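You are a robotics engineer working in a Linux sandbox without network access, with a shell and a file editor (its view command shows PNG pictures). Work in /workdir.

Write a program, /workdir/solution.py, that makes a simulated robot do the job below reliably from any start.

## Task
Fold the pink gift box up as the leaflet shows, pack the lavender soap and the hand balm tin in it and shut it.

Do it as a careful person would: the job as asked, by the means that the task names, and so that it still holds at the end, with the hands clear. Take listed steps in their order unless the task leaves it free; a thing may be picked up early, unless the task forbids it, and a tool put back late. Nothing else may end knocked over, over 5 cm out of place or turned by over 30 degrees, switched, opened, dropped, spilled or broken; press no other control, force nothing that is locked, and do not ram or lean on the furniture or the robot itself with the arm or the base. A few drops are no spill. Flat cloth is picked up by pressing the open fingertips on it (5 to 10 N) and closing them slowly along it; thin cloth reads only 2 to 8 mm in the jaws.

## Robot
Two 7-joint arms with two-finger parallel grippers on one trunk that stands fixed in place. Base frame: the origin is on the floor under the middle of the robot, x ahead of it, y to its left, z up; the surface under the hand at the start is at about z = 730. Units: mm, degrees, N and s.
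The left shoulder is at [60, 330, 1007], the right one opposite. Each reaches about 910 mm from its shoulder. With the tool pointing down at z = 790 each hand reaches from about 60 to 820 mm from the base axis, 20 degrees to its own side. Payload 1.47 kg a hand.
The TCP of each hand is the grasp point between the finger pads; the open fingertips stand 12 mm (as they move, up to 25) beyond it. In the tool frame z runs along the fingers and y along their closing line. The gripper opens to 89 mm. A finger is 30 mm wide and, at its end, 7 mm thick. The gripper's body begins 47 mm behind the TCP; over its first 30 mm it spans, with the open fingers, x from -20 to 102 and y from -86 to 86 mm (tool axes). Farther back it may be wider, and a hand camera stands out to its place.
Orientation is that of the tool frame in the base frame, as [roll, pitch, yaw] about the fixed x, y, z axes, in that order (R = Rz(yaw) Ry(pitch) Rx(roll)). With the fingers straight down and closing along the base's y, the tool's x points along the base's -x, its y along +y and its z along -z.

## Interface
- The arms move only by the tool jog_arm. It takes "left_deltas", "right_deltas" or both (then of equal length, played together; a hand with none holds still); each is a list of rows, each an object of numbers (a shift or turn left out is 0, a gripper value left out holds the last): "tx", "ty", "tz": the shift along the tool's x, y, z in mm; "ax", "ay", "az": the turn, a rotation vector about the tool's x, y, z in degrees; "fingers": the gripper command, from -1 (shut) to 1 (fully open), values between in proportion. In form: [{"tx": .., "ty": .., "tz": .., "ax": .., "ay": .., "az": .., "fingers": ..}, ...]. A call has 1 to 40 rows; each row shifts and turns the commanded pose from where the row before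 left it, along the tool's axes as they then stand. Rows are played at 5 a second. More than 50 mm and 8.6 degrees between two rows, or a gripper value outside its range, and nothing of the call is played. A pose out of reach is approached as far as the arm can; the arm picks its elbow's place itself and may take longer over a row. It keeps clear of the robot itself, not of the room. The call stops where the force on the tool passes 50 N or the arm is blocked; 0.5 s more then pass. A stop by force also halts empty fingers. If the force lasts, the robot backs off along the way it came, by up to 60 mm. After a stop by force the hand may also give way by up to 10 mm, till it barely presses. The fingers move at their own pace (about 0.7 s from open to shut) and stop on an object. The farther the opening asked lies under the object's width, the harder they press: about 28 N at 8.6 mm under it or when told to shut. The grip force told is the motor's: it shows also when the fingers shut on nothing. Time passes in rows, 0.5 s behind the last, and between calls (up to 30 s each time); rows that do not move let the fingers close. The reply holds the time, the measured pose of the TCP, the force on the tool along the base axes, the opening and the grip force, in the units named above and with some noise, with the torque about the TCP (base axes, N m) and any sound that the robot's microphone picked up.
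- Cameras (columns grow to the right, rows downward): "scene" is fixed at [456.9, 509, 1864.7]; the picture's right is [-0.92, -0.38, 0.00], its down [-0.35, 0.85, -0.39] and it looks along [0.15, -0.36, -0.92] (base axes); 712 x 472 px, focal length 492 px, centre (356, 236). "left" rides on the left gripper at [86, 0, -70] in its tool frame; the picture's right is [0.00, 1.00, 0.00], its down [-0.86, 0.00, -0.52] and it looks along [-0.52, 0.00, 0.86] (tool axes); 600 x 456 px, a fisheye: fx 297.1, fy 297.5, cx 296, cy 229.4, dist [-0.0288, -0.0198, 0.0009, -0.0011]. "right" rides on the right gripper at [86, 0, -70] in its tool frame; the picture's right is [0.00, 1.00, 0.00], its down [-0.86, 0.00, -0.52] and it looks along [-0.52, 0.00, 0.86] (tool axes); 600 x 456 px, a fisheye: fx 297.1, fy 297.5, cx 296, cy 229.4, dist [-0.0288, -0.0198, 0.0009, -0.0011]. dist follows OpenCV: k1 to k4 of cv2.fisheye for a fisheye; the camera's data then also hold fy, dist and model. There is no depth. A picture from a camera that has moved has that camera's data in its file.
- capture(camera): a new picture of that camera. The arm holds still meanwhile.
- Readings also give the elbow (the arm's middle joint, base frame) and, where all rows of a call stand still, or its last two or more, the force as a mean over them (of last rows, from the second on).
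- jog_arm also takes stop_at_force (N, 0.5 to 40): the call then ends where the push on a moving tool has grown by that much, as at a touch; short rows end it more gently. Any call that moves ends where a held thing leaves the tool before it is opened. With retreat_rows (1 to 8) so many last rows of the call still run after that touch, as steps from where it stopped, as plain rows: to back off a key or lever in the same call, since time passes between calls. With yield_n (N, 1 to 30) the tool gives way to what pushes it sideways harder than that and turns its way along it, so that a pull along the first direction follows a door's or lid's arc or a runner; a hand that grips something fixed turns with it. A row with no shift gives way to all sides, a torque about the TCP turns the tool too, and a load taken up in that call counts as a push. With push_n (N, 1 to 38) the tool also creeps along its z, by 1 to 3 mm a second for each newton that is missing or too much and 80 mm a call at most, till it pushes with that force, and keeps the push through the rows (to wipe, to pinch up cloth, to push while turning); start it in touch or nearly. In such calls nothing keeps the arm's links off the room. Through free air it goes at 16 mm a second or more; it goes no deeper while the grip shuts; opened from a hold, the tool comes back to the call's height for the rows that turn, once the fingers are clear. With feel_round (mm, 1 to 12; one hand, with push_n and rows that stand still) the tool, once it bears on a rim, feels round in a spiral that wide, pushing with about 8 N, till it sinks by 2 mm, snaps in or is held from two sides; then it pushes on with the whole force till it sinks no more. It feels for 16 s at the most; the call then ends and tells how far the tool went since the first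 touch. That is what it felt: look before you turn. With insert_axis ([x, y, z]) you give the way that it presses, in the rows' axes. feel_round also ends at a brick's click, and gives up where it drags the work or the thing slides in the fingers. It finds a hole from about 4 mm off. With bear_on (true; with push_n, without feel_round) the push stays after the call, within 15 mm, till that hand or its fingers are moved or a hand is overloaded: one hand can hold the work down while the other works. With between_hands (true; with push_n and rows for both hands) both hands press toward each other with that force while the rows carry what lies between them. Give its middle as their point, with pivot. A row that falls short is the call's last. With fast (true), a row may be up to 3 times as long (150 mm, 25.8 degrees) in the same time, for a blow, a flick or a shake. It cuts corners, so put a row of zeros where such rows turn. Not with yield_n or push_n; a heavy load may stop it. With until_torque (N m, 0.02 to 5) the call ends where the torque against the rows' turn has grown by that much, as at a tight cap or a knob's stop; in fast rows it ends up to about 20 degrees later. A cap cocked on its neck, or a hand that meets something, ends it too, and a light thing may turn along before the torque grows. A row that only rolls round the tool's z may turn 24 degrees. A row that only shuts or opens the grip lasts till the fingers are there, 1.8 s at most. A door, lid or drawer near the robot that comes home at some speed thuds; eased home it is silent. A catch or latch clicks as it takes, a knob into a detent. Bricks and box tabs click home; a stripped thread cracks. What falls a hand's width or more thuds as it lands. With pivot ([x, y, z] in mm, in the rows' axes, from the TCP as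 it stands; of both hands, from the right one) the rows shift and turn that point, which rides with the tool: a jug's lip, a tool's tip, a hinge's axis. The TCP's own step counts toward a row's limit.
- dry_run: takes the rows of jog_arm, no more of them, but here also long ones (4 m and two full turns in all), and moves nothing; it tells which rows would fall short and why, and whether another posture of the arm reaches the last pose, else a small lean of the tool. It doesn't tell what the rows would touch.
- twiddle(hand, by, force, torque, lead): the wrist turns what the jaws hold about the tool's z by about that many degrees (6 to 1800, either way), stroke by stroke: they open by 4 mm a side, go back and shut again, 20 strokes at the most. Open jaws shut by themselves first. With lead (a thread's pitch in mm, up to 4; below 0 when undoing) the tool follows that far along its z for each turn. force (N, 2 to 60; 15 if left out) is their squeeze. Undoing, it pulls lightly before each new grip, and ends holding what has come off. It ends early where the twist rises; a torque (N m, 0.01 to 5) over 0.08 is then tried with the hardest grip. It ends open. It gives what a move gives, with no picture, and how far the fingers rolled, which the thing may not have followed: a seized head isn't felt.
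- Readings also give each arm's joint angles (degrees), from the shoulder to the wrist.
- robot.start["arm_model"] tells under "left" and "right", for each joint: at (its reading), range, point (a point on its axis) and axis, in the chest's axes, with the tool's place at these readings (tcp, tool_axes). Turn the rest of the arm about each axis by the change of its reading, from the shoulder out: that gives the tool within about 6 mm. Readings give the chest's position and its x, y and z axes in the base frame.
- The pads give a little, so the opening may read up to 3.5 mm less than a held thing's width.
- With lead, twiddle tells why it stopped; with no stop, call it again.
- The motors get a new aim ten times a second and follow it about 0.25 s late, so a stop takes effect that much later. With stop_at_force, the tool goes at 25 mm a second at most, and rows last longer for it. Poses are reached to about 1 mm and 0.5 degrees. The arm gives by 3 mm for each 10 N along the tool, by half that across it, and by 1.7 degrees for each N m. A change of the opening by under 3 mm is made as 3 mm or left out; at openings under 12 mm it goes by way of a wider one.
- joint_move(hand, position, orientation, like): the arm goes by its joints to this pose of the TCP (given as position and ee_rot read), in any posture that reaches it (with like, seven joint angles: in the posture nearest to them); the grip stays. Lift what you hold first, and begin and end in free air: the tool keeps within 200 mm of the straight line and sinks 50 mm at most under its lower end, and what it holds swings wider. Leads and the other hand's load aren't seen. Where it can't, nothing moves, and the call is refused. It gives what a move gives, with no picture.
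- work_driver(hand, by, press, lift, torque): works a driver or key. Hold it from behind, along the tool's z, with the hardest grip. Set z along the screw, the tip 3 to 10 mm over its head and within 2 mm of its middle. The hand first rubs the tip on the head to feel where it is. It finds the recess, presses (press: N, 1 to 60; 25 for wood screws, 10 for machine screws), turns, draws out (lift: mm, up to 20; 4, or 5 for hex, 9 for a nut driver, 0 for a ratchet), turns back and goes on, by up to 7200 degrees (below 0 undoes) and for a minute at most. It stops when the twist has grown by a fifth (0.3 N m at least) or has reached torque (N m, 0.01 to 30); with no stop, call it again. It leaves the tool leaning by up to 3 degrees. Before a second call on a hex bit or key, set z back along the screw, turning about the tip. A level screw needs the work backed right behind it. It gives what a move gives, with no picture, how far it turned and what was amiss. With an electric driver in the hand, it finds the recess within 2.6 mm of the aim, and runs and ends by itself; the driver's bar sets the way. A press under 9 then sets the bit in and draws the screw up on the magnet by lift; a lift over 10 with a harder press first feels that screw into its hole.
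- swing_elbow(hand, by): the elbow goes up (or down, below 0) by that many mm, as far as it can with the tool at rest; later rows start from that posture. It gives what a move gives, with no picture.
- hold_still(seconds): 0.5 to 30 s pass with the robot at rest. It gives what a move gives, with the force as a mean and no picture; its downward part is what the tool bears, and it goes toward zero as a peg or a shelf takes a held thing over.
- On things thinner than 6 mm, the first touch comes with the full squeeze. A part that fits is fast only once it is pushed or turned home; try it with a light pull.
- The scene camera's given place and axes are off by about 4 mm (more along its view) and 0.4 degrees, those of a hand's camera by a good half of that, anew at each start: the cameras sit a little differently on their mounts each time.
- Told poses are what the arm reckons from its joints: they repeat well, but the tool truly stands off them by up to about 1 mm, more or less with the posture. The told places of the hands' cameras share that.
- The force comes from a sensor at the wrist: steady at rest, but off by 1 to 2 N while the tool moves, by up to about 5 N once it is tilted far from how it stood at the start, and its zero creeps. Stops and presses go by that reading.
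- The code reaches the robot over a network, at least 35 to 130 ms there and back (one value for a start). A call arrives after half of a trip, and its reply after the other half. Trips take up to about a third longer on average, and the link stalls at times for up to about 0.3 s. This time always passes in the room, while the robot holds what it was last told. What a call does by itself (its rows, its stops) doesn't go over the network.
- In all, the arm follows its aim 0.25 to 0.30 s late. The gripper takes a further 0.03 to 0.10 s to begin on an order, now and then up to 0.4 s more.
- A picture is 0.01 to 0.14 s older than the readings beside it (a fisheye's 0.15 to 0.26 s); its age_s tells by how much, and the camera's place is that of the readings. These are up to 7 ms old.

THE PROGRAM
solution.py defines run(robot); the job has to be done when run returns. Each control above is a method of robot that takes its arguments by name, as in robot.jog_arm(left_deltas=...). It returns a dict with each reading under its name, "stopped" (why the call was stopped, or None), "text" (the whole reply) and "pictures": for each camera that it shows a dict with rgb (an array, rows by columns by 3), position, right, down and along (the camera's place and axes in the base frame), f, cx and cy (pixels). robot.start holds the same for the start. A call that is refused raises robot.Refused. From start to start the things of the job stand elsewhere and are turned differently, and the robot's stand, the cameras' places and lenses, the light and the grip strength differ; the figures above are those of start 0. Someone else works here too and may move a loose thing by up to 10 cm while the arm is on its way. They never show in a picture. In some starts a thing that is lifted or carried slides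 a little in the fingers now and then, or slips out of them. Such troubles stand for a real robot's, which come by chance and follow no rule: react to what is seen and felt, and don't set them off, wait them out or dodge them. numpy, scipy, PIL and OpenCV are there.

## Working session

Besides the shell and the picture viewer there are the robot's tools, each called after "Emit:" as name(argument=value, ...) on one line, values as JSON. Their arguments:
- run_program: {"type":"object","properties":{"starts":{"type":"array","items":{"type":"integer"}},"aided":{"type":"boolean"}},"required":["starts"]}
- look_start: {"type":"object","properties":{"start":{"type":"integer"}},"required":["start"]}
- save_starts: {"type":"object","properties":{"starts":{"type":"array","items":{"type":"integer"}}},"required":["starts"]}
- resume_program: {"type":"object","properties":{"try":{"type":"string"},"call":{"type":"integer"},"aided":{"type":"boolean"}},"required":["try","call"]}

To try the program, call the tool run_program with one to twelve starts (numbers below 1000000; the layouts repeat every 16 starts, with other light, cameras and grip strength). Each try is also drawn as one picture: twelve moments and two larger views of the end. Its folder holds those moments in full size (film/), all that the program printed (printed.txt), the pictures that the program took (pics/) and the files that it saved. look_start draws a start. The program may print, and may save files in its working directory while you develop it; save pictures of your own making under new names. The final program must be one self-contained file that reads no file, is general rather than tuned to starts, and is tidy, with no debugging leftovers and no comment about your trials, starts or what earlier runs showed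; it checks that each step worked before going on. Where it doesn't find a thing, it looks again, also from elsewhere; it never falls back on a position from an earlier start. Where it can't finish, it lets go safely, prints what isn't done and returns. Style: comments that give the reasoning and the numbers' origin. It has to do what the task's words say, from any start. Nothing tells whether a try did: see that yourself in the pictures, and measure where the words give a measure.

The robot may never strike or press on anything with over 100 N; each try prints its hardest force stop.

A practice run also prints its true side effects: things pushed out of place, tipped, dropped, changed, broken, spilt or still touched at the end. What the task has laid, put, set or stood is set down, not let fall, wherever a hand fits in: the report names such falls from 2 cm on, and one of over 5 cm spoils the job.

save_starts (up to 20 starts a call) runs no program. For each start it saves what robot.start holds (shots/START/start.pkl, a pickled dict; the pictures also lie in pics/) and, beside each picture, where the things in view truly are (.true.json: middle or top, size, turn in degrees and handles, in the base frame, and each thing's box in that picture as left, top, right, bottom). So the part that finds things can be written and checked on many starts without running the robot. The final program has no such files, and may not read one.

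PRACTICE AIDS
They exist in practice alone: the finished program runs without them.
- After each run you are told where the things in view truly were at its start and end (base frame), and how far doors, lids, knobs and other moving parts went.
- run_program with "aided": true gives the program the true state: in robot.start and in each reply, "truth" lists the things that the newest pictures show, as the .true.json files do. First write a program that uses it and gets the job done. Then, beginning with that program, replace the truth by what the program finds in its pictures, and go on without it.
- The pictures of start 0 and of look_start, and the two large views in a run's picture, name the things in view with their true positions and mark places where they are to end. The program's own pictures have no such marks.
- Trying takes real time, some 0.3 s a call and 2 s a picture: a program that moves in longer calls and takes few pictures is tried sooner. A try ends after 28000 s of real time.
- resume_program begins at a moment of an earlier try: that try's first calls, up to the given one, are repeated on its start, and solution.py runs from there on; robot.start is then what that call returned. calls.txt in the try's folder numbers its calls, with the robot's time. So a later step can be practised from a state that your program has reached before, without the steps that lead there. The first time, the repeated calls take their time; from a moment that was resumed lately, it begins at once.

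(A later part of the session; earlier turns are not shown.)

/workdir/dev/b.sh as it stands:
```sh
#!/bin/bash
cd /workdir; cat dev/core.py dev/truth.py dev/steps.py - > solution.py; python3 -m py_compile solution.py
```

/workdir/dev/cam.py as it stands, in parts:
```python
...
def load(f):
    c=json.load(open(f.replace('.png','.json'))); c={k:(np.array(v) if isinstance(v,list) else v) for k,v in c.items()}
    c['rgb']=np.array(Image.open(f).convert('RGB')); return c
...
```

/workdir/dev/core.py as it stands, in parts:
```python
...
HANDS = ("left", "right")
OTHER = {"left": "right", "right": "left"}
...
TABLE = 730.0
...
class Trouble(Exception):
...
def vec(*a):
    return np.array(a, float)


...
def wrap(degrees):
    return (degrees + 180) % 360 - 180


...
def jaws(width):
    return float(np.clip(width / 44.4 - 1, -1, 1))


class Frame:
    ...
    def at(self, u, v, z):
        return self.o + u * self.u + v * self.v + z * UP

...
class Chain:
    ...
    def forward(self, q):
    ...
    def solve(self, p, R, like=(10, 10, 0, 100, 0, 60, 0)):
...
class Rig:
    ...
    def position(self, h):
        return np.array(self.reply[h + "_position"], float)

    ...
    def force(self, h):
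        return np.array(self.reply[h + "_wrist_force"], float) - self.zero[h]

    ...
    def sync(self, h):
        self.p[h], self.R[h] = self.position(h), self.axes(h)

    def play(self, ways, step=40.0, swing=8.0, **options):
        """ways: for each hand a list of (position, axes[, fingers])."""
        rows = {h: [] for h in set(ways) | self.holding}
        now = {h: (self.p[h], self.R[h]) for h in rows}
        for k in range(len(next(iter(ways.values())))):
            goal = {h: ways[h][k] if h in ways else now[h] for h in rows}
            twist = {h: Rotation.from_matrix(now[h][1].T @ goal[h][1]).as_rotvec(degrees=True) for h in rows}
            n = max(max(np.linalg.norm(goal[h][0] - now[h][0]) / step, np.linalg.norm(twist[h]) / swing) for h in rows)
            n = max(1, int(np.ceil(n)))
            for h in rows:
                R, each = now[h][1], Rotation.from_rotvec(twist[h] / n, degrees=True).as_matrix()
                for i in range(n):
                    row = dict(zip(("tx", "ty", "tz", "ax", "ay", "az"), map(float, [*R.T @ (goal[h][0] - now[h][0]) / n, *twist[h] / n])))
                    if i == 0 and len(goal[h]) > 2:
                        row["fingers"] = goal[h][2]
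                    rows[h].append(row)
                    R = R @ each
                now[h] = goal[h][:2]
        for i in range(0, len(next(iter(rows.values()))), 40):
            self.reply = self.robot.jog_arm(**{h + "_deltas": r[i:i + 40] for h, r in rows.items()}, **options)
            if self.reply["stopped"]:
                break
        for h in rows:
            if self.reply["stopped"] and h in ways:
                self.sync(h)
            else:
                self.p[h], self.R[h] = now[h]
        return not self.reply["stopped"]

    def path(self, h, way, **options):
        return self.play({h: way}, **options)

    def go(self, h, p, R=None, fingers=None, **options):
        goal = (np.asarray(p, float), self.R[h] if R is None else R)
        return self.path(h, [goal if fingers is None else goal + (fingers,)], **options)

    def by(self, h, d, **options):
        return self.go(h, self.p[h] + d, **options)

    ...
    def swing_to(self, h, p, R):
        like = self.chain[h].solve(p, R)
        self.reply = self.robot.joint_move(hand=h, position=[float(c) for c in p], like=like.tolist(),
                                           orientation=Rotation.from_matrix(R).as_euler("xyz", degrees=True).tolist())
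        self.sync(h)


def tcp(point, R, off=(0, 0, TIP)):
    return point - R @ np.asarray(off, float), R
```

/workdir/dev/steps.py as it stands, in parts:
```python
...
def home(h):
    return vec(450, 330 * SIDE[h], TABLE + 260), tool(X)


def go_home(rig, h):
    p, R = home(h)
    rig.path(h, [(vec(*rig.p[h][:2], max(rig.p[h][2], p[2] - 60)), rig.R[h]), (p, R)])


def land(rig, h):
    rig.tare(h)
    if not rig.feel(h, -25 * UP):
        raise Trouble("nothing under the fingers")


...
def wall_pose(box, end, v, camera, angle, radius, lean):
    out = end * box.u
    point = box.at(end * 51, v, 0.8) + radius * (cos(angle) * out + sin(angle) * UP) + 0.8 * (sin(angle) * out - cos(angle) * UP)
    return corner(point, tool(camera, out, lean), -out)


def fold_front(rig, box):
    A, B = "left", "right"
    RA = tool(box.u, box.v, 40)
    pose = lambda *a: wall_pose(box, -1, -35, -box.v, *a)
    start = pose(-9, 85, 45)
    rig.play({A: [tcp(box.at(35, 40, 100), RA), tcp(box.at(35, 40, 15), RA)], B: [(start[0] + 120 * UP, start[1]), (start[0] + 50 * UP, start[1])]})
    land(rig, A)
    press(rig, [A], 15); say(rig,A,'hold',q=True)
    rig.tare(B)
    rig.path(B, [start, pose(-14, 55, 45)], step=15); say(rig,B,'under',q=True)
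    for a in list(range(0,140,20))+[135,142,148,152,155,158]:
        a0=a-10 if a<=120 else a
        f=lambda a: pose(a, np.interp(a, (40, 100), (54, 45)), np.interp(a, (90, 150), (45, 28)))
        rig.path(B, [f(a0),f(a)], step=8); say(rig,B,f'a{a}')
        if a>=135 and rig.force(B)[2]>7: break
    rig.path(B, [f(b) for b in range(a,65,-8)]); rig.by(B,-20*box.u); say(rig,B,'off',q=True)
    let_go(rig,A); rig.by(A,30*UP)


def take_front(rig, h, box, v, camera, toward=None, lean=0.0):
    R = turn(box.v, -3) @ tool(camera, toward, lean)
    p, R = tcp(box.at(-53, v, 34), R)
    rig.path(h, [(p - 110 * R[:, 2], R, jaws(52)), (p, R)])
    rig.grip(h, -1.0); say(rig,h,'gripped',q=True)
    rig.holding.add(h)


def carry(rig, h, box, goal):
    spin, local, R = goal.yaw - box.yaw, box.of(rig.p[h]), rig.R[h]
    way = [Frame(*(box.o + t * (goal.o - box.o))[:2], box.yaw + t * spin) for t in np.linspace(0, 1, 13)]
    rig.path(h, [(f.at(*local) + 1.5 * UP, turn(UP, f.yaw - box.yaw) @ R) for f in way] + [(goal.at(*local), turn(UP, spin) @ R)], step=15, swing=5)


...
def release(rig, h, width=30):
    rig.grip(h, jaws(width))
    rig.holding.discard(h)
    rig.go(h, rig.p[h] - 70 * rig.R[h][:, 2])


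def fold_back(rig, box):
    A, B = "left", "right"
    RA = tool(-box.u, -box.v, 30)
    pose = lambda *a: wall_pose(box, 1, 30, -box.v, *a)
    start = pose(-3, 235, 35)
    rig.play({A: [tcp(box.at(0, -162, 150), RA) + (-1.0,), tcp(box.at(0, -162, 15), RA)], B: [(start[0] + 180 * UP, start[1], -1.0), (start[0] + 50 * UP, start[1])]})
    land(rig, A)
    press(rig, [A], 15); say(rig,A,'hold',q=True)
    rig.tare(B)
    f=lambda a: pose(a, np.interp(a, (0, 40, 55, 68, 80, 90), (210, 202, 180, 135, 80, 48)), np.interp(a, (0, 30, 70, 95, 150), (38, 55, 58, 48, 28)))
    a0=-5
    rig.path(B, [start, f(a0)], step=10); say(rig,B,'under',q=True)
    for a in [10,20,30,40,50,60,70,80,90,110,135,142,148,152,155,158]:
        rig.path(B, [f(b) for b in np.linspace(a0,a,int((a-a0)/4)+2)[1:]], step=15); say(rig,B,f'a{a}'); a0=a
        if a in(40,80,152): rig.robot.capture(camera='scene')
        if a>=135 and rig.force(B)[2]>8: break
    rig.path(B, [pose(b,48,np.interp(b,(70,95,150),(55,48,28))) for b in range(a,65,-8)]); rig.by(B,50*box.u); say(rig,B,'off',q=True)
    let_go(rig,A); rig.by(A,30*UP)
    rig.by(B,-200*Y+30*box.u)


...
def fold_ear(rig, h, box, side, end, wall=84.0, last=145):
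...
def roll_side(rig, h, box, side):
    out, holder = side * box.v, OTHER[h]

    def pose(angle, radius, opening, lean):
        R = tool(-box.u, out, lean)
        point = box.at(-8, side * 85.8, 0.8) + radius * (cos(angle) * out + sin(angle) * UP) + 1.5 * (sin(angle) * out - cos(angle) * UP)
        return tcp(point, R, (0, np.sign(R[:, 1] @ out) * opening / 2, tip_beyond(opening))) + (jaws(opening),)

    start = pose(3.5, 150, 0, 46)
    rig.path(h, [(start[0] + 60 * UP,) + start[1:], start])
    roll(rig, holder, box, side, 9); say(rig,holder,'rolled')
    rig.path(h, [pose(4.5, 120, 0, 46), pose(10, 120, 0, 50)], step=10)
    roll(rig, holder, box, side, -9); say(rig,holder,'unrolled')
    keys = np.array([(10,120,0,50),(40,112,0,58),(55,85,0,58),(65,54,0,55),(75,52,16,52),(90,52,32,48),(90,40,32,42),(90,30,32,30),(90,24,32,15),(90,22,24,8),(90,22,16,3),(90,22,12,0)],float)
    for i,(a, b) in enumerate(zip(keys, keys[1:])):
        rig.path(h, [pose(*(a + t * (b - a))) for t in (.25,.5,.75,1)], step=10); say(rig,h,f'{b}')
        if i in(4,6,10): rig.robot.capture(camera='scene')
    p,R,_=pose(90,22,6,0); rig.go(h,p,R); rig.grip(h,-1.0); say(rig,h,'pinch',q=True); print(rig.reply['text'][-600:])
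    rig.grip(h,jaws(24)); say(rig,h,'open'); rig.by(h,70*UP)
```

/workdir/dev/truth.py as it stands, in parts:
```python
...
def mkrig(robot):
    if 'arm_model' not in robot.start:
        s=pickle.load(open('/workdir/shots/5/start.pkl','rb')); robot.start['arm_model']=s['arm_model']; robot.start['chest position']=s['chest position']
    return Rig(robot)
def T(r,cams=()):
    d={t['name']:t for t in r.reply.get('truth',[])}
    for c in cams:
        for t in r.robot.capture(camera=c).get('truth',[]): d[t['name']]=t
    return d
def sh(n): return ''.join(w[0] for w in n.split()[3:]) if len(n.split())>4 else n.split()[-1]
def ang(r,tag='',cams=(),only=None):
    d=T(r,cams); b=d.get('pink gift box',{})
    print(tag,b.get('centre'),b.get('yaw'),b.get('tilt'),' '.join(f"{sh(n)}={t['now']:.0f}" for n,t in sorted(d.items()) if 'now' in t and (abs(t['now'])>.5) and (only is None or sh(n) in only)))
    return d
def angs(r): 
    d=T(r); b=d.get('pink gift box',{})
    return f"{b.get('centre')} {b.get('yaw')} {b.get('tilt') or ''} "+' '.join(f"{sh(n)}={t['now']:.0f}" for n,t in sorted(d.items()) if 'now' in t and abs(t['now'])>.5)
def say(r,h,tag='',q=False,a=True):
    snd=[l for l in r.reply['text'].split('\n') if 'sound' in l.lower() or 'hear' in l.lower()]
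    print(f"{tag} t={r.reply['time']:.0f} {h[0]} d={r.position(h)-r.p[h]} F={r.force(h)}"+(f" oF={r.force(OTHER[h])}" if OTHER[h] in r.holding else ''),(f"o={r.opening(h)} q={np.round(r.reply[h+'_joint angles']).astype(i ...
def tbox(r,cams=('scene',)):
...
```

View /workdir/dev/a.png

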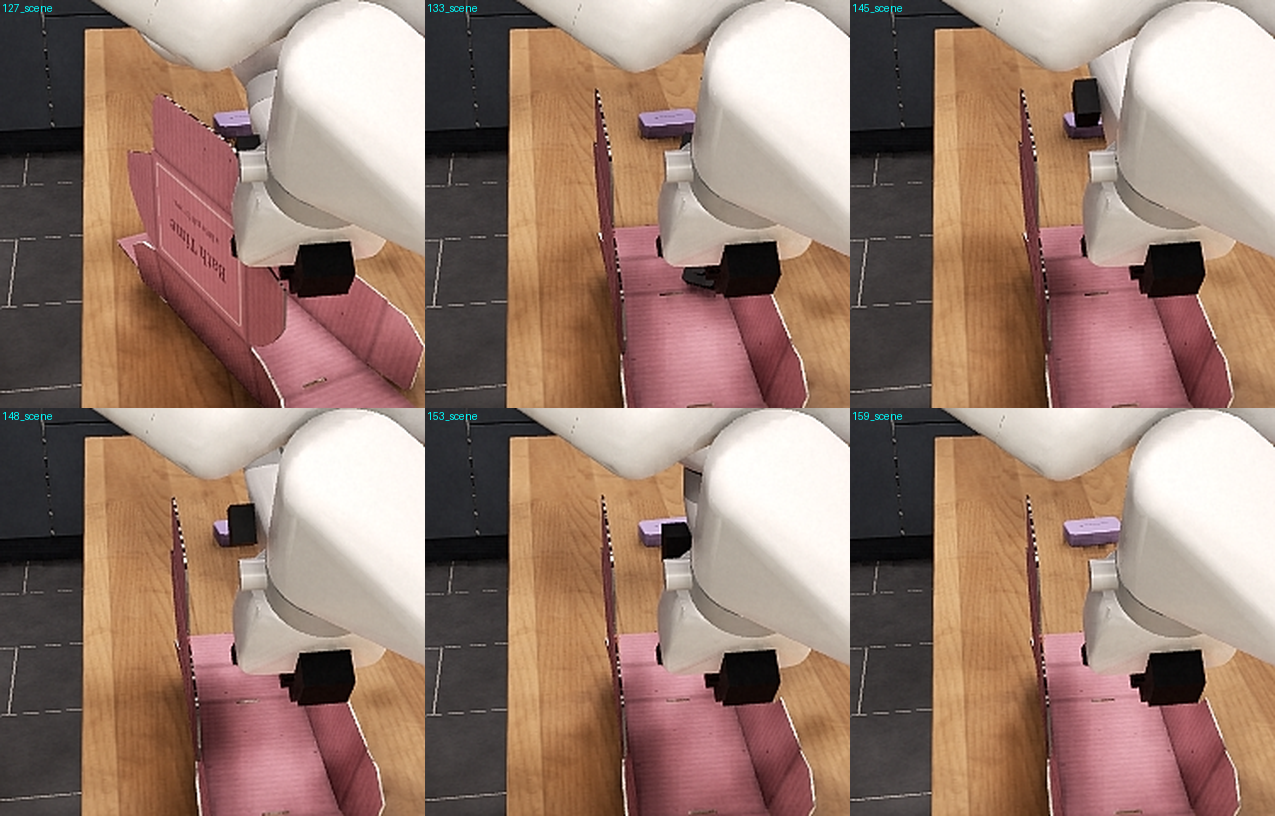

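```bash
cd /workdir; cat > /tmp/ik.py <<'E'
import pickle
exec(open('dev/core.py').read()); exec(open('dev/steps.py').read())
np.set_printoptions(precision=0,suppress=True,linewidth=200)
s=pickle.load(open('shots/5/start.pkl','rb')); C=Chain(s['arm_model']['right'],np.array(s['chest position'])); print(C.limits.T)
def show(t,p,R,like=(10,10,0,100,0,60,0)):
    q=C.solve(p,R,like); f=C.forward(q); print(t,q,round(np.linalg.norm(f[0]-p),1),'elbow',f[2][3],'wrist',f[2][5])
for E in(340,395,455):
    b=Frame(E+72,0,0)
    for cam in(-1,1): show(f'{E} front',*wall_pose(b,-1,-35,cam*b.v,-14,55,45))
    b=Frame(min(E+200,640),-30,180)
    for a in((-5,235,35),(0,210,38),(30,204,55),(70,125,58)): show(f'{E} back{a}',*wall_pose(b,1,30,-b.v,*a))
E
python3 /tmp/ik.py; grep -a "q=" runs/020_start5/printed.txt | cut -c1-140
```

```text
[[-175. -116. -175.   -3. -175.  -95. -175.]
 [ 175.  118.  175.  181.  175.  178.  175.]]
340 front [  46.   18.   23.  150.  -99.   48. -110.] 0.0 elbow [ 141. -215. 1270.] wrist [162. -60. 955.]
340 front [  42.   19.   27.  150. -100.   50.   70.] 0.0 elbow [ 148. -218. 1268.] wrist [162. -61. 955.]
340 back(-5, 235, 35) [ 40.  12.  29. 157. -94.  38.  67.] 0.0 elbow [ 125. -242. 1284.] wrist [151. -90. 969.]
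340 back(0, 210, 38) [ 39.   8.  28. 157. -93.  38.  64.] 0.0 elbow [ 113. -255. 1290.] wrist [161. -94. 982.]
340 back(30, 204, 55) [ 40. -10.  34. 161. -83.  47.  56.] 0.0 elbow [  36. -312. 1303.] wrist [ 122. -103. 1034.]
340 back(70, 125, 58) [  30.    1.   20.  150. -107.   44.   56.] 0.0 elbow [  97. -287. 1299.] wrist [ 245. -103. 1040.]
395 front [  43.   20.   16.  146. -106.   44. -112.] 0.0 elbow [ 158. -217. 1265.] wrist [216. -64. 954.]
395 front [  35.   21.   25.  146. -107.   47.   67.] 0.0 elbow [ 171. -226. 1263.] wrist [216. -65. 954.]
395 back(-5, 235, 35) [  32.   15.   26.  153. -101.   36.   63.] 0.0 elbow [ 149. -247. 1279.] wrist [205. -94. 967.]
395 back(0, 210, 38) [  32.   11.   25.  153. -101.   36.   61.] 0.0 elbow [ 137. -256. 1285.] wrist [214. -97. 981.]
395 back(30, 204, 55) [ 36.  -5.  27. 157. -95.  45.  56.] 0.0 elbow [  63. -298. 1303.] wrist [ 177. -102. 1035.]
395 back(70, 125, 58) [  26.    7.   18.  142. -114.   41.   55.] 0.0 elbow [ 129. -278. 1292.] wrist [ 300. -104. 1039.]
455 front [  41.   23.   10.  140. -112.   39. -115.] 0.0 elbow [ 177. -216. 1256.] wrist [275. -68. 953.]
455 front [  29.   25.   22.  140. -113.   44.   62.] 0.0 elbow [ 196. -233. 1253.] wrist [274. -70. 952.]
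455 back(-5, 235, 35) [  27.   17.   24.  148. -106.   34.   59.] 0.0 elbow [ 169. -251. 1273.] wrist [248. -99. 966.]
455 back(0, 210, 38) [  27.   15.   23.  148. -106.   34.   57.] 0.0 elbow [ 159. -257. 1278.] wrist [ 257. -101.  980.]
455 back(30, 204, 55) [  32.   -1.   22.  152. -103.   43.   56.] 0.0 elbow [  88. -289. 1300.] wrist [ 222. -103. 1034.]
455 back(70, 125, 58) [  22.   12.   17.  135. -117.   39.   53.] 0.0 elbow [ 157. -274. 1283.] wrist [ 344. -106. 1038.]
gripped t=85 r d=[-0.9  0.6 -0.2] F=[ 0.  -0.2  0.1] o=2.1 q=[20, 16, 19, 131, -14, 32, 138]   [479.0, 2.0, 731.0] -89.0  fw=87 lfe=-10 rfe=
carried t=93 r d=[-1.3  0.5 -0.2] F=[-0.4  0.   0.2] o=2.1 q=[10, 63, 39, 58, -34, 71, -46]   [594.0, -29.0, 731.0] 90.0  fw=87 lfe=-10 rfe=
hold t=106 l d=[ 3.2 -0.9  9.3] F=[-0.5 -0.7 13.3] o=0.0 q=[4, 35, 8, 110, 44, 38, -26]   [594.0, -30.0, 731.0] 90.0  fw=82 lfe=-10 rfe=-10
under t=108 r d=[-1.3 -0.   0.1] F=[-0.6 -0.1  0.1] oF=[-0.3 -0.6 13.3] o=0.0 q=[-47, -45, 119, 162, -4, -13, -2]   [595.0, -30.0, 731.0] 90
off t=133 r d=[ 0.1  0.2 -0.1] F=[0.5 0.3 0.1] oF=[ 0.2 -0.5 13.2] o=0.0 q=[-59, -64, 113, 152, -5, -23, -4]   [597.0, -29.0, 731.0] 91.0  b
```

```bash
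cd /workdir; python3 - <<'E'
s=open('dev/core.py').read()
s=s.replace('''                self.p[h], self.R[h] = now[h]
        return''','''                self.p[h], self.R[h] = now[h]
                if np.linalg.norm(self.position(h) - self.p[h]) > 8 + np.linalg.norm(self.force(h)) / 1.3:
                    self.sync(h)
                    raise Trouble(f"the {h} hand fell short of its aim: {self.reply['text'][:300]}")
        return''')
open('dev/core.py','w').write(s)
s=open('dev/steps.py').read()
a=s.index('def go_home'); b=s.index('def land')
s=s[:a]+'''def rise(rig, h):
    if rig.p[h][2] < TABLE + 250:
        rig.go(h, vec(*rig.p[h][:2], TABLE + 260))


def go_home(rig, h):
    rise(rig, h)
    rig.swing_to(h, *home(h))


def come_over(rig, h, p, R):
    rise(rig, h)
    rig.swing_to(h, vec(*p[:2], TABLE + 270), R)


'''+s[b:]
s=s.replace('''    rig.play({A: [tcp(box.at(35, 40, 100), RA)''','''    come_over(rig, B, *start)
    rig.play({A: [tcp(box.at(35, 40, 100), RA)''')
s=s.replace('''    rig.play({A: [tcp(box.at(0, -162, 150), RA)''','''    come_over(rig, B, *start)
    rig.play({A: [tcp(box.at(0, -162, 150), RA)''')
s=s.replace('''    rig.path(h, [(p - 110 * R[:, 2], R, jaws(52)), (p, R)])''','''    come_over(rig, h, p - 110 * R[:, 2], R)
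    rig.path(h, [(p - 110 * R[:, 2], R, jaws(52)), (p, R)])''')
s=s.replace("    rig.by(B,-200*Y+30*box.u)\n","")
s=s.replace("for a in [10,20,30,40,50,60,70,80,90,110,135,142,148,152,155,158]:","for a in [30,50,60,65,70,75,80,90,135,148,152,155,158]:").replace("        if a in(40,80,152): rig.robot.capture(camera='scene')\n","")
s=s.replace("np.interp(a, (0, 40, 55, 68, 80, 90), (210, 202, 180, 135, 80, 48))","np.interp(a, (0, 40, 55, 70, 82, 95), (210, 202, 190, 170, 120, 48))")
s=s.replace("print(rig.reply['text'][-600:])","print(rig.reply['text'][:200])")
open('dev/steps.py','w').write(s)
s=open('dev/truth.py').read()
s=s.replace('''    print(f"{tag} t={r.reply['time']:.0f} {h[0]} d={r.position(h)-r.p[h]} F={r.force(h)}"+(f" oF={r.force(OTHER[h])}" if OTHER[h] in r.holding else ''),''','''    print(f"{tag} F={r.force(h)}"+(f" oF={r.force(OTHER[h])}" if OTHER[h] in r.holding and np.linalg.norm(r.force(OTHER[h])[:2])>2 else ''),''')
a=s.index('def angs'); b=s.index('def say')
s=s[:a]+'''LAST={}
def angs(r):
    d=T(r); b=d.get('pink gift box',{}); now={sh(n):round(t['now']) for n,t in sorted(d.items()) if 'now' in t}
    if b: now['box']=(*[int(c) for c in b['centre']],int(b['yaw']),b['tilt'])
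    o=' '.join(f'{k}={v}' for k,v in now.items() if LAST.get(k,0)!=v).replace(', ',','); LAST.update(now); return o
'''+s[b:]
open('dev/truth.py','w').write(s)
E
dev/b.sh <<'E'
EDGE=395
def run(robot):
    r=mkrig(robot); A,B='left','right'
    box=tbox(r); goal=Frame(EDGE+200,-30,180)
    take_front(r,B,box,-40,-box.v)
    carry(r,B,box,goal); say(r,B,'carried',q=True)
    release(r,B)
    box=tbox(r); print(box.o,box.yaw)
    fold_back(r,box)
    for h in HANDS: go_home(r,h)
    box=tbox(r); print('MARK',r.reply['time'])
    take_front(r,B,box,35,-box.v,box.v,40)
    carry(r,B,box,Frame(EDGE+130,0,box.yaw+wrap(180-box.yaw))); say(r,B,'carried',q=True)
    box=tbox(r); print(box.o,box.yaw)
    fold_ear(r,A,box,-1,-1,87); fold_ear(r,A,box,-1,1,82)
    roll_side(r,A,box,-1)
    go_home(r,A); ang(r,'end',['scene'])
E
```

```text
(no output)
```

Emit:
resume_program(try="018_start5", call=50, aided=true)

```text
start 5: the program crashed; ended at 100 s after 9 calls; force stops 0; side effects: none; picture: runs/022_start5/film.png
truly, at the start (base frame, mm): pink gift box middle [568.0, 11.0, 731.0], turned -86.0 degrees; lavender soap middle [601.0, 408.0, 739.0], turned 7.0 degrees; pink gift box inside top [572.0, 11.0, 732.0], turned -86.0 degrees; hand balm tin middle [562.0, -248.0, 739.0], turned -109.0 degrees; pink gift box right front ear middle [496.0, -100.0, 731.0], turned to -0.0 degrees (shut 90.0, open 0.0); pink gift box right inner wall middle [581.0, -172.0, 731.0], turned to -0.0 degrees (shut 90.0, open 0.0); pink gift box right wall top middle [579.0, -139.0, 731.0], turned to -0.0 degrees (shut 90.0, open 0.0); pink gift box right outer wall middle [577.0, -106.0, 731.0], turned to -0.0 degrees (shut 90.0, open 0.0); pink gift box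 front wall middle [487.0, 5.0, 731.0], turned to 0.0 degrees (shut 90.0, open 0.0); pink gift box right back ear middle [656.0, -89.0, 731.0], turned to 0.0 degrees (shut 90.0, open 0.0); pink gift box left front ear middle [481.0, 111.0, 731.0], turned to -0.0 degrees (shut 90.0, open 0.0); pink gift box back wall middle [650.0, 16.0, 731.0], turned to -0.0 degrees (shut 90.0, open 0.0); pink gift box right lid wing middle [739.0, -78.0, 731.0], turned to 0.0 degrees (shut 90.0, open 0.0); pink gift box left outer wall middle [560.0, 128.0, 731.0], turned to -0.0 degrees (shut 90.0, open 0.0)
truly, at the end (base frame, mm): pink gift box middle [596.0, -32.0, 731.0], turned 90.0 degrees; lavender soap middle [601.0, 408.0, 739.0], turned 7.0 degrees; pink gift box inside top [592.0, -32.0, 732.0], turned 90.0 degrees; pink gift box front wall middle [651.0, -32.0, 761.0], turned to 82.6 degrees (shut 90.0, open 0.0); pink gift box right front ear middle [655.0, 74.0, 760.0], turned to -9.8 degrees (shut 90.0, open 0.0); pink gift box right outer wall middle [597.0, 85.0, 731.0], turned to 0.2 degrees (shut 90.0, open 0.0); pink gift box left front ear middle [654.0, -137.0, 760.0], turned to -9.8 degrees (shut 90.0, open 0.0); pink gift box right wall top middle [597.0, 119.0, 731.0], turned to -0.0 degrees (shut 90.0, open 0.0); pink gift box back wall middle [514.0, -31.0, 731.0], turned to -0.0 degrees (shut 90.0, open 0.0); pink gift box right back ear middle [516.0, 75.0, 731.0], turned to 0.3 degrees (shut 90.0, open 0.0); pink gift box right inner wall middle [597.0, 151.0, 731.0], turned to 0.0 degrees (shut 90.0, open 0.0); pink gift box left outer wall middle [596.0, -149.0, 731.0], turned to -0.0 degrees (shut 90.0, open 0.0); pink gift box left wall top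 middle [596.0, -182.0, 731.0], turned to -0.0 degrees (shut 90.0, open 0.0); pink gift box left back ear middle [515.0, -137.0, 731.0], turned to 0.1 degrees (shut 90.0, open 0.0); pink gift box lid middle [433.0, -31.0, 731.0], turned to 0.3 degrees (shut 90.0, open 0.0); pink gift box right lid wing middle [433.0, 70.0, 731.0], turned to 0.2 degrees (shut 90.0, open 0.0)
truly, parts that move: pink gift box right front ear turns from 90 (shut) to 0 (open) degrees: -0 at the start, -9.8 to -0 on the way, -9.8 at the end; pink gift box right inner wall turns from 90 (shut) to 0 (open) degrees: -0 at the start, -0 to -0 on the way, 0 at the end; pink gift box right wall top turns from 90 (shut) to 0 (open) degrees: -0 at the start, -0 to -0 on the way, -0 at the end; pink gift box right outer wall turns from 90 (shut) to 0 (open) degrees: -0 at the start, -0 to 0.2 on the way, 0.2 at the end; pink gift box front wall turns from 90 (shut) to 0 (open) degrees: 0 at the start, 0 to 87 on the way, 82.6 at the end; pink gift box right back ear turns from 90 (shut) to 0 (open) degrees: 0 at the start, 0 to 0.3 on the way, 0.3 at the end; pink gift box left front ear turns from 90 (shut) to 0 (open) degrees: -0 at the start, -9.8 to -0 on the way, -9.8 at the end; pink gift box back wall turns from 90 (shut) to 0 (open) degrees: -0 at the start, -0 to -0 on the way, -0 at the end
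gripped F=[-0.1  0.1  2.1] o=2.1 q=[20, 16, 18, 131, -14, 32, 138]   fw=87 lfe=-10 rfe=-10 box=(481,2,731,-89,0)
carried F=[-0.3 -0.2  0.6] o=2.1 q=[10, 63, 38, 58, -34, 71, -46]   box=(596,-31,731,90,0)
[596.2 -31.6 730. ] 179.68488998014607
Traceback (most recent call last):
  File "solution.py", line 420, in run
    fold_back(r,box)
    ~~~~~~~~~^^^^^^^
  File "solution.py", line 354, in fold_back
    come_over(rig, B, *start)
    ~~~~~~~~~^^^^^^^^^^^^^^^^
  File "solution.py", line 243, in come_over
    rise(rig, h)
    ~~~~^^^^^^^^
  File "solution.py", line 234, in rise
    rig.go(h, vec(*rig.p[h][:2], TABLE + 260))
    ~~~~~~^^^^^^^^^^^^^^^^^^^^^^^^^^^^^^^^^^^^
  File "solution.py", line 172, in go
    return self.path(h, [goal if fingers is None else goal + (fingers,)], **options)
           ~~~~~~~~~^^^^^^^^^^^^^^^^^^^^^^^^^^^^^^^^^^^^^^^^^^^^^^^^^^^^^^^^^^^^^^^^
  File "solution.py", line 168, in path
    return self.play({h: way}, **options)
           ~~~~~~~~~^^^^^^^^^^^^^^^^^^^^^
  File "solution.py", line 164, in play
    raise Trouble(f"the {h} hand fell short of its aim: {self.reply['text'][:300]}")
<run_path>.Trouble: the right hand fell short of its aim: time: 99.7
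left_position: [449.7, 328.9, 984.8]
left_ee_rot: [-179.5, 0.8, 0.1]
left_wrist_force: [-0.2, 0.2, -0.1]
left_wrist_torque: [-0.02, -0.03, 0.0]
left_opening: 0.0
left_grip_force: 22.6
left_joint angles: [2.0, -15.3, -1.4, 129.7, -0.9, 66.5, 1.1]
left_elbow: [33.2, 332.0, 1303.1]
right_pos
```

```bash
cd /workdir && cat dev/b.sh && cat dev/core.py
```

```text
#!/bin/bash
cd /workdir; cat dev/core.py dev/truth.py dev/steps.py - > solution.py; python3 -m py_compile solution.py
import numpy as np
from scipy.spatial.transform import Rotation

HANDS = ("left", "right")
OTHER = {"left": "right", "right": "left"}
SIDE = {"left": 1.0, "right": -1.0}
UP = np.array([0.0, 0.0, 1.0])
TABLE = 730.0
TIP = 24.8
TIP_OPEN = 12.5
DOWN = np.diag([1.0, -1.0, -1.0])


class Trouble(Exception):
    pass


def vec(*a):
    return np.array(a, float)


def turn(axis, degrees):
    return Rotation.from_rotvec(np.radians(degrees) * np.asarray(axis, float)).as_matrix()


def heading(degrees):
    return vec(np.cos(np.radians(degrees)), np.sin(np.radians(degrees)), 0)


def azimuth(d):
    return np.degrees(np.arctan2(d[1], d[0]))


def wrap(degrees):
    return (degrees + 180) % 360 - 180


def sin(d):
    return np.sin(np.radians(d))


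def cos(d):
    return np.cos(np.radians(d))


def tool(camera, toward=None, lean=0.0):
    R = turn(UP, azimuth(camera)) @ DOWN
    return R if toward is None else turn(np.cross(UP, toward), lean) @ R


def jaws(width):
    return float(np.clip(width / 44.4 - 1, -1, 1))


class Frame:
    def __init__(self, x, y, yaw, z=TABLE):
        self.o, self.yaw = vec(x, y, z), yaw
        self.u, self.v = heading(yaw), heading(yaw + 90)

    def at(self, u, v, z):
        return self.o + u * self.u + v * self.v + z * UP

    def of(self, p):
        d = np.asarray(p) - self.o
        return np.stack([d @ self.u, d @ self.v, d[..., 2]], -1)


class Chain:
    def __init__(self, model, chest):
        self.at = np.array(model["at"], float)
        self.limits = np.array(model["range"], float)
        self.points = np.array(model["point"]) + chest
        axes = np.array(model["axis"], float)
        self.axes = axes / np.linalg.norm(axes, axis=1)[:, None]
        self.tcp = np.array(model["tcp"]) + chest
        self.tool = Rotation.from_matrix(np.array(model["tool_axes"]).T).as_matrix()

    def forward(self, q):
        turns = Rotation.from_rotvec(self.axes * np.radians(q - self.at)[:, None]).as_matrix()
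        R, t, points, axes = np.eye(3), np.zeros(3), [], []
        for Ri, c, w in zip(turns, self.points, self.axes):
            points.append(R @ c + t)
            axes.append(R @ w)
            t, R = t + R @ (c - Ri @ c), R @ Ri
        return R @ self.tcp + t, R @ self.tool, np.array(points), np.array(axes)

    def solve(self, p, R, like=(10, 10, 0, 100, 0, 60, 0)):
        like, best = np.array(like, float), None
        for roll in (-100, 0, 100):
            q = np.r_[like[:6], roll]
            for i in range(60):
                pq, Rq, points, axes = self.forward(q)
                e = np.r_[(p - pq) / 300, Rotation.from_matrix(R @ Rq.T).as_rotvec()]
                J = np.vstack([np.cross(axes, pq - points).T / 300, axes.T])
                Ji = J.T @ np.linalg.inv(J @ J.T + 1e-4 * np.eye(6))
                dq = Ji @ e + (np.eye(7) - Ji @ J) @ np.radians(like - q) * (0.3 if i < 52 else 0)
                dq *= min(1, 0.3 / max(np.abs(dq).max(), 1e-9))
                q = np.clip(q + np.degrees(dq), self.limits[:, 0] + 2, self.limits[:, 1] - 2)
            cost = 3e4 * np.linalg.norm(e) + np.abs(q - like).sum()
            if best is None or cost < best[0]:
                best = cost, q
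        return best[1]


class Rig:
    def __init__(self, robot):
        self.robot, self.reply = robot, robot.start
        self.p, self.R, self.holding = {}, {}, set()
        self.zero = {h: np.zeros(3) for h in HANDS}
        self.chain = {h: Chain(robot.start["arm_model"][h], np.array(robot.start["chest position"])) for h in HANDS}
        for h in HANDS:
            self.sync(h)

    def position(self, h):
        return np.array(self.reply[h + "_position"], float)

    def axes(self, h):
        return Rotation.from_euler("xyz", self.reply[h + "_ee_rot"], degrees=True).as_matrix()

    def force(self, h):
        return np.array(self.reply[h + "_wrist_force"], float) - self.zero[h]

    def tare(self, h):
        self.zero[h] = self.zero[h] + self.force(h)

    def opening(self, h):
        return self.reply[h + "_opening"]

    def tip(self, h, off=(0, 0, TIP)):
        return self.position(h) + self.axes(h) @ off

    def sync(self, h):
        self.p[h], self.R[h] = self.position(h), self.axes(h)

    def play(self, ways, step=40.0, swing=8.0, **options):
        """ways: for each hand a list of (position, axes[, fingers])."""
        rows = {h: [] for h in set(ways) | self.holding}
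        now = {h: (self.p[h], self.R[h]) for h in rows}
        for k in range(len(next(iter(ways.values())))):
            goal = {h: ways[h][k] if h in ways else now[h] for h in rows}
            twist = {h: Rotation.from_matrix(now[h][1].T @ goal[h][1]).as_rotvec(degrees=True) for h in rows}
            n = max(max(np.linalg.norm(goal[h][0] - now[h][0]) / step, np.linalg.norm(twist[h]) / swing) for h in rows)
            n = max(1, int(np.ceil(n)))
            for h in rows:
                R, each = now[h][1], Rotation.from_rotvec(twist[h] / n, degrees=True).as_matrix()
                for i in range(n):
                    row = dict(zip(("tx", "ty", "tz", "ax", "ay", "az"), map(float, [*R.T @ (goal[h][0] - now[h][0]) / n, *twist[h] / n])))
                    if i == 0 and len(goal[h]) > 2:
                        row["fingers"] = goal[h][2]
                    rows[h].append(row)
                    R = R @ each
                now[h] = goal[h][:2]
        for i in range(0, len(next(iter(rows.values()))), 40):
            self.reply = self.robot.jog_arm(**{h + "_deltas": r[i:i + 40] for h, r in rows.items()}, **options)
            if self.reply["stopped"]:
                break
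        for h in rows:
            if self.reply["stopped"] and h in ways:
                self.sync(h)
            else:
                self.p[h], self.R[h] = now[h]
                if np.linalg.norm(self.position(h) - self.p[h]) > 8 + np.linalg.norm(self.force(h)) / 1.3:
                    self.sync(h)
                    raise Trouble(f"the {h} hand fell short of its aim: {self.reply['text'][:300]}")
        return not self.reply["stopped"]

    def path(self, h, way, **options):
        return self.play({h: way}, **options)

    def go(self, h, p, R=None, fingers=None, **options):
        goal = (np.asarray(p, float), self.R[h] if R is None else R)
        return self.path(h, [goal if fingers is None else goal + (fingers,)], **options)

    def by(self, h, d, **options):
        return self.go(h, self.p[h] + d, **options)

    def grip(self, h, fingers):
        return self.go(h, self.p[h], fingers=fingers)

    def feel(self, h, d, force=2.0, step=2.0):
        return not self.by(h, d, step=step, stop_at_force=force)

    def swing_to(self, h, p, R):
        like = self.chain[h].solve(p, R)
        self.reply = self.robot.joint_move(hand=h, position=[float(c) for c in p], like=like.tolist(),
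                                           orientation=Rotation.from_matrix(R).as_euler("xyz", degrees=True).tolist())
        self.sync(h)


def tcp(point, R, off=(0, 0, TIP)):
    return point - R @ np.asarray(off, float), R
```

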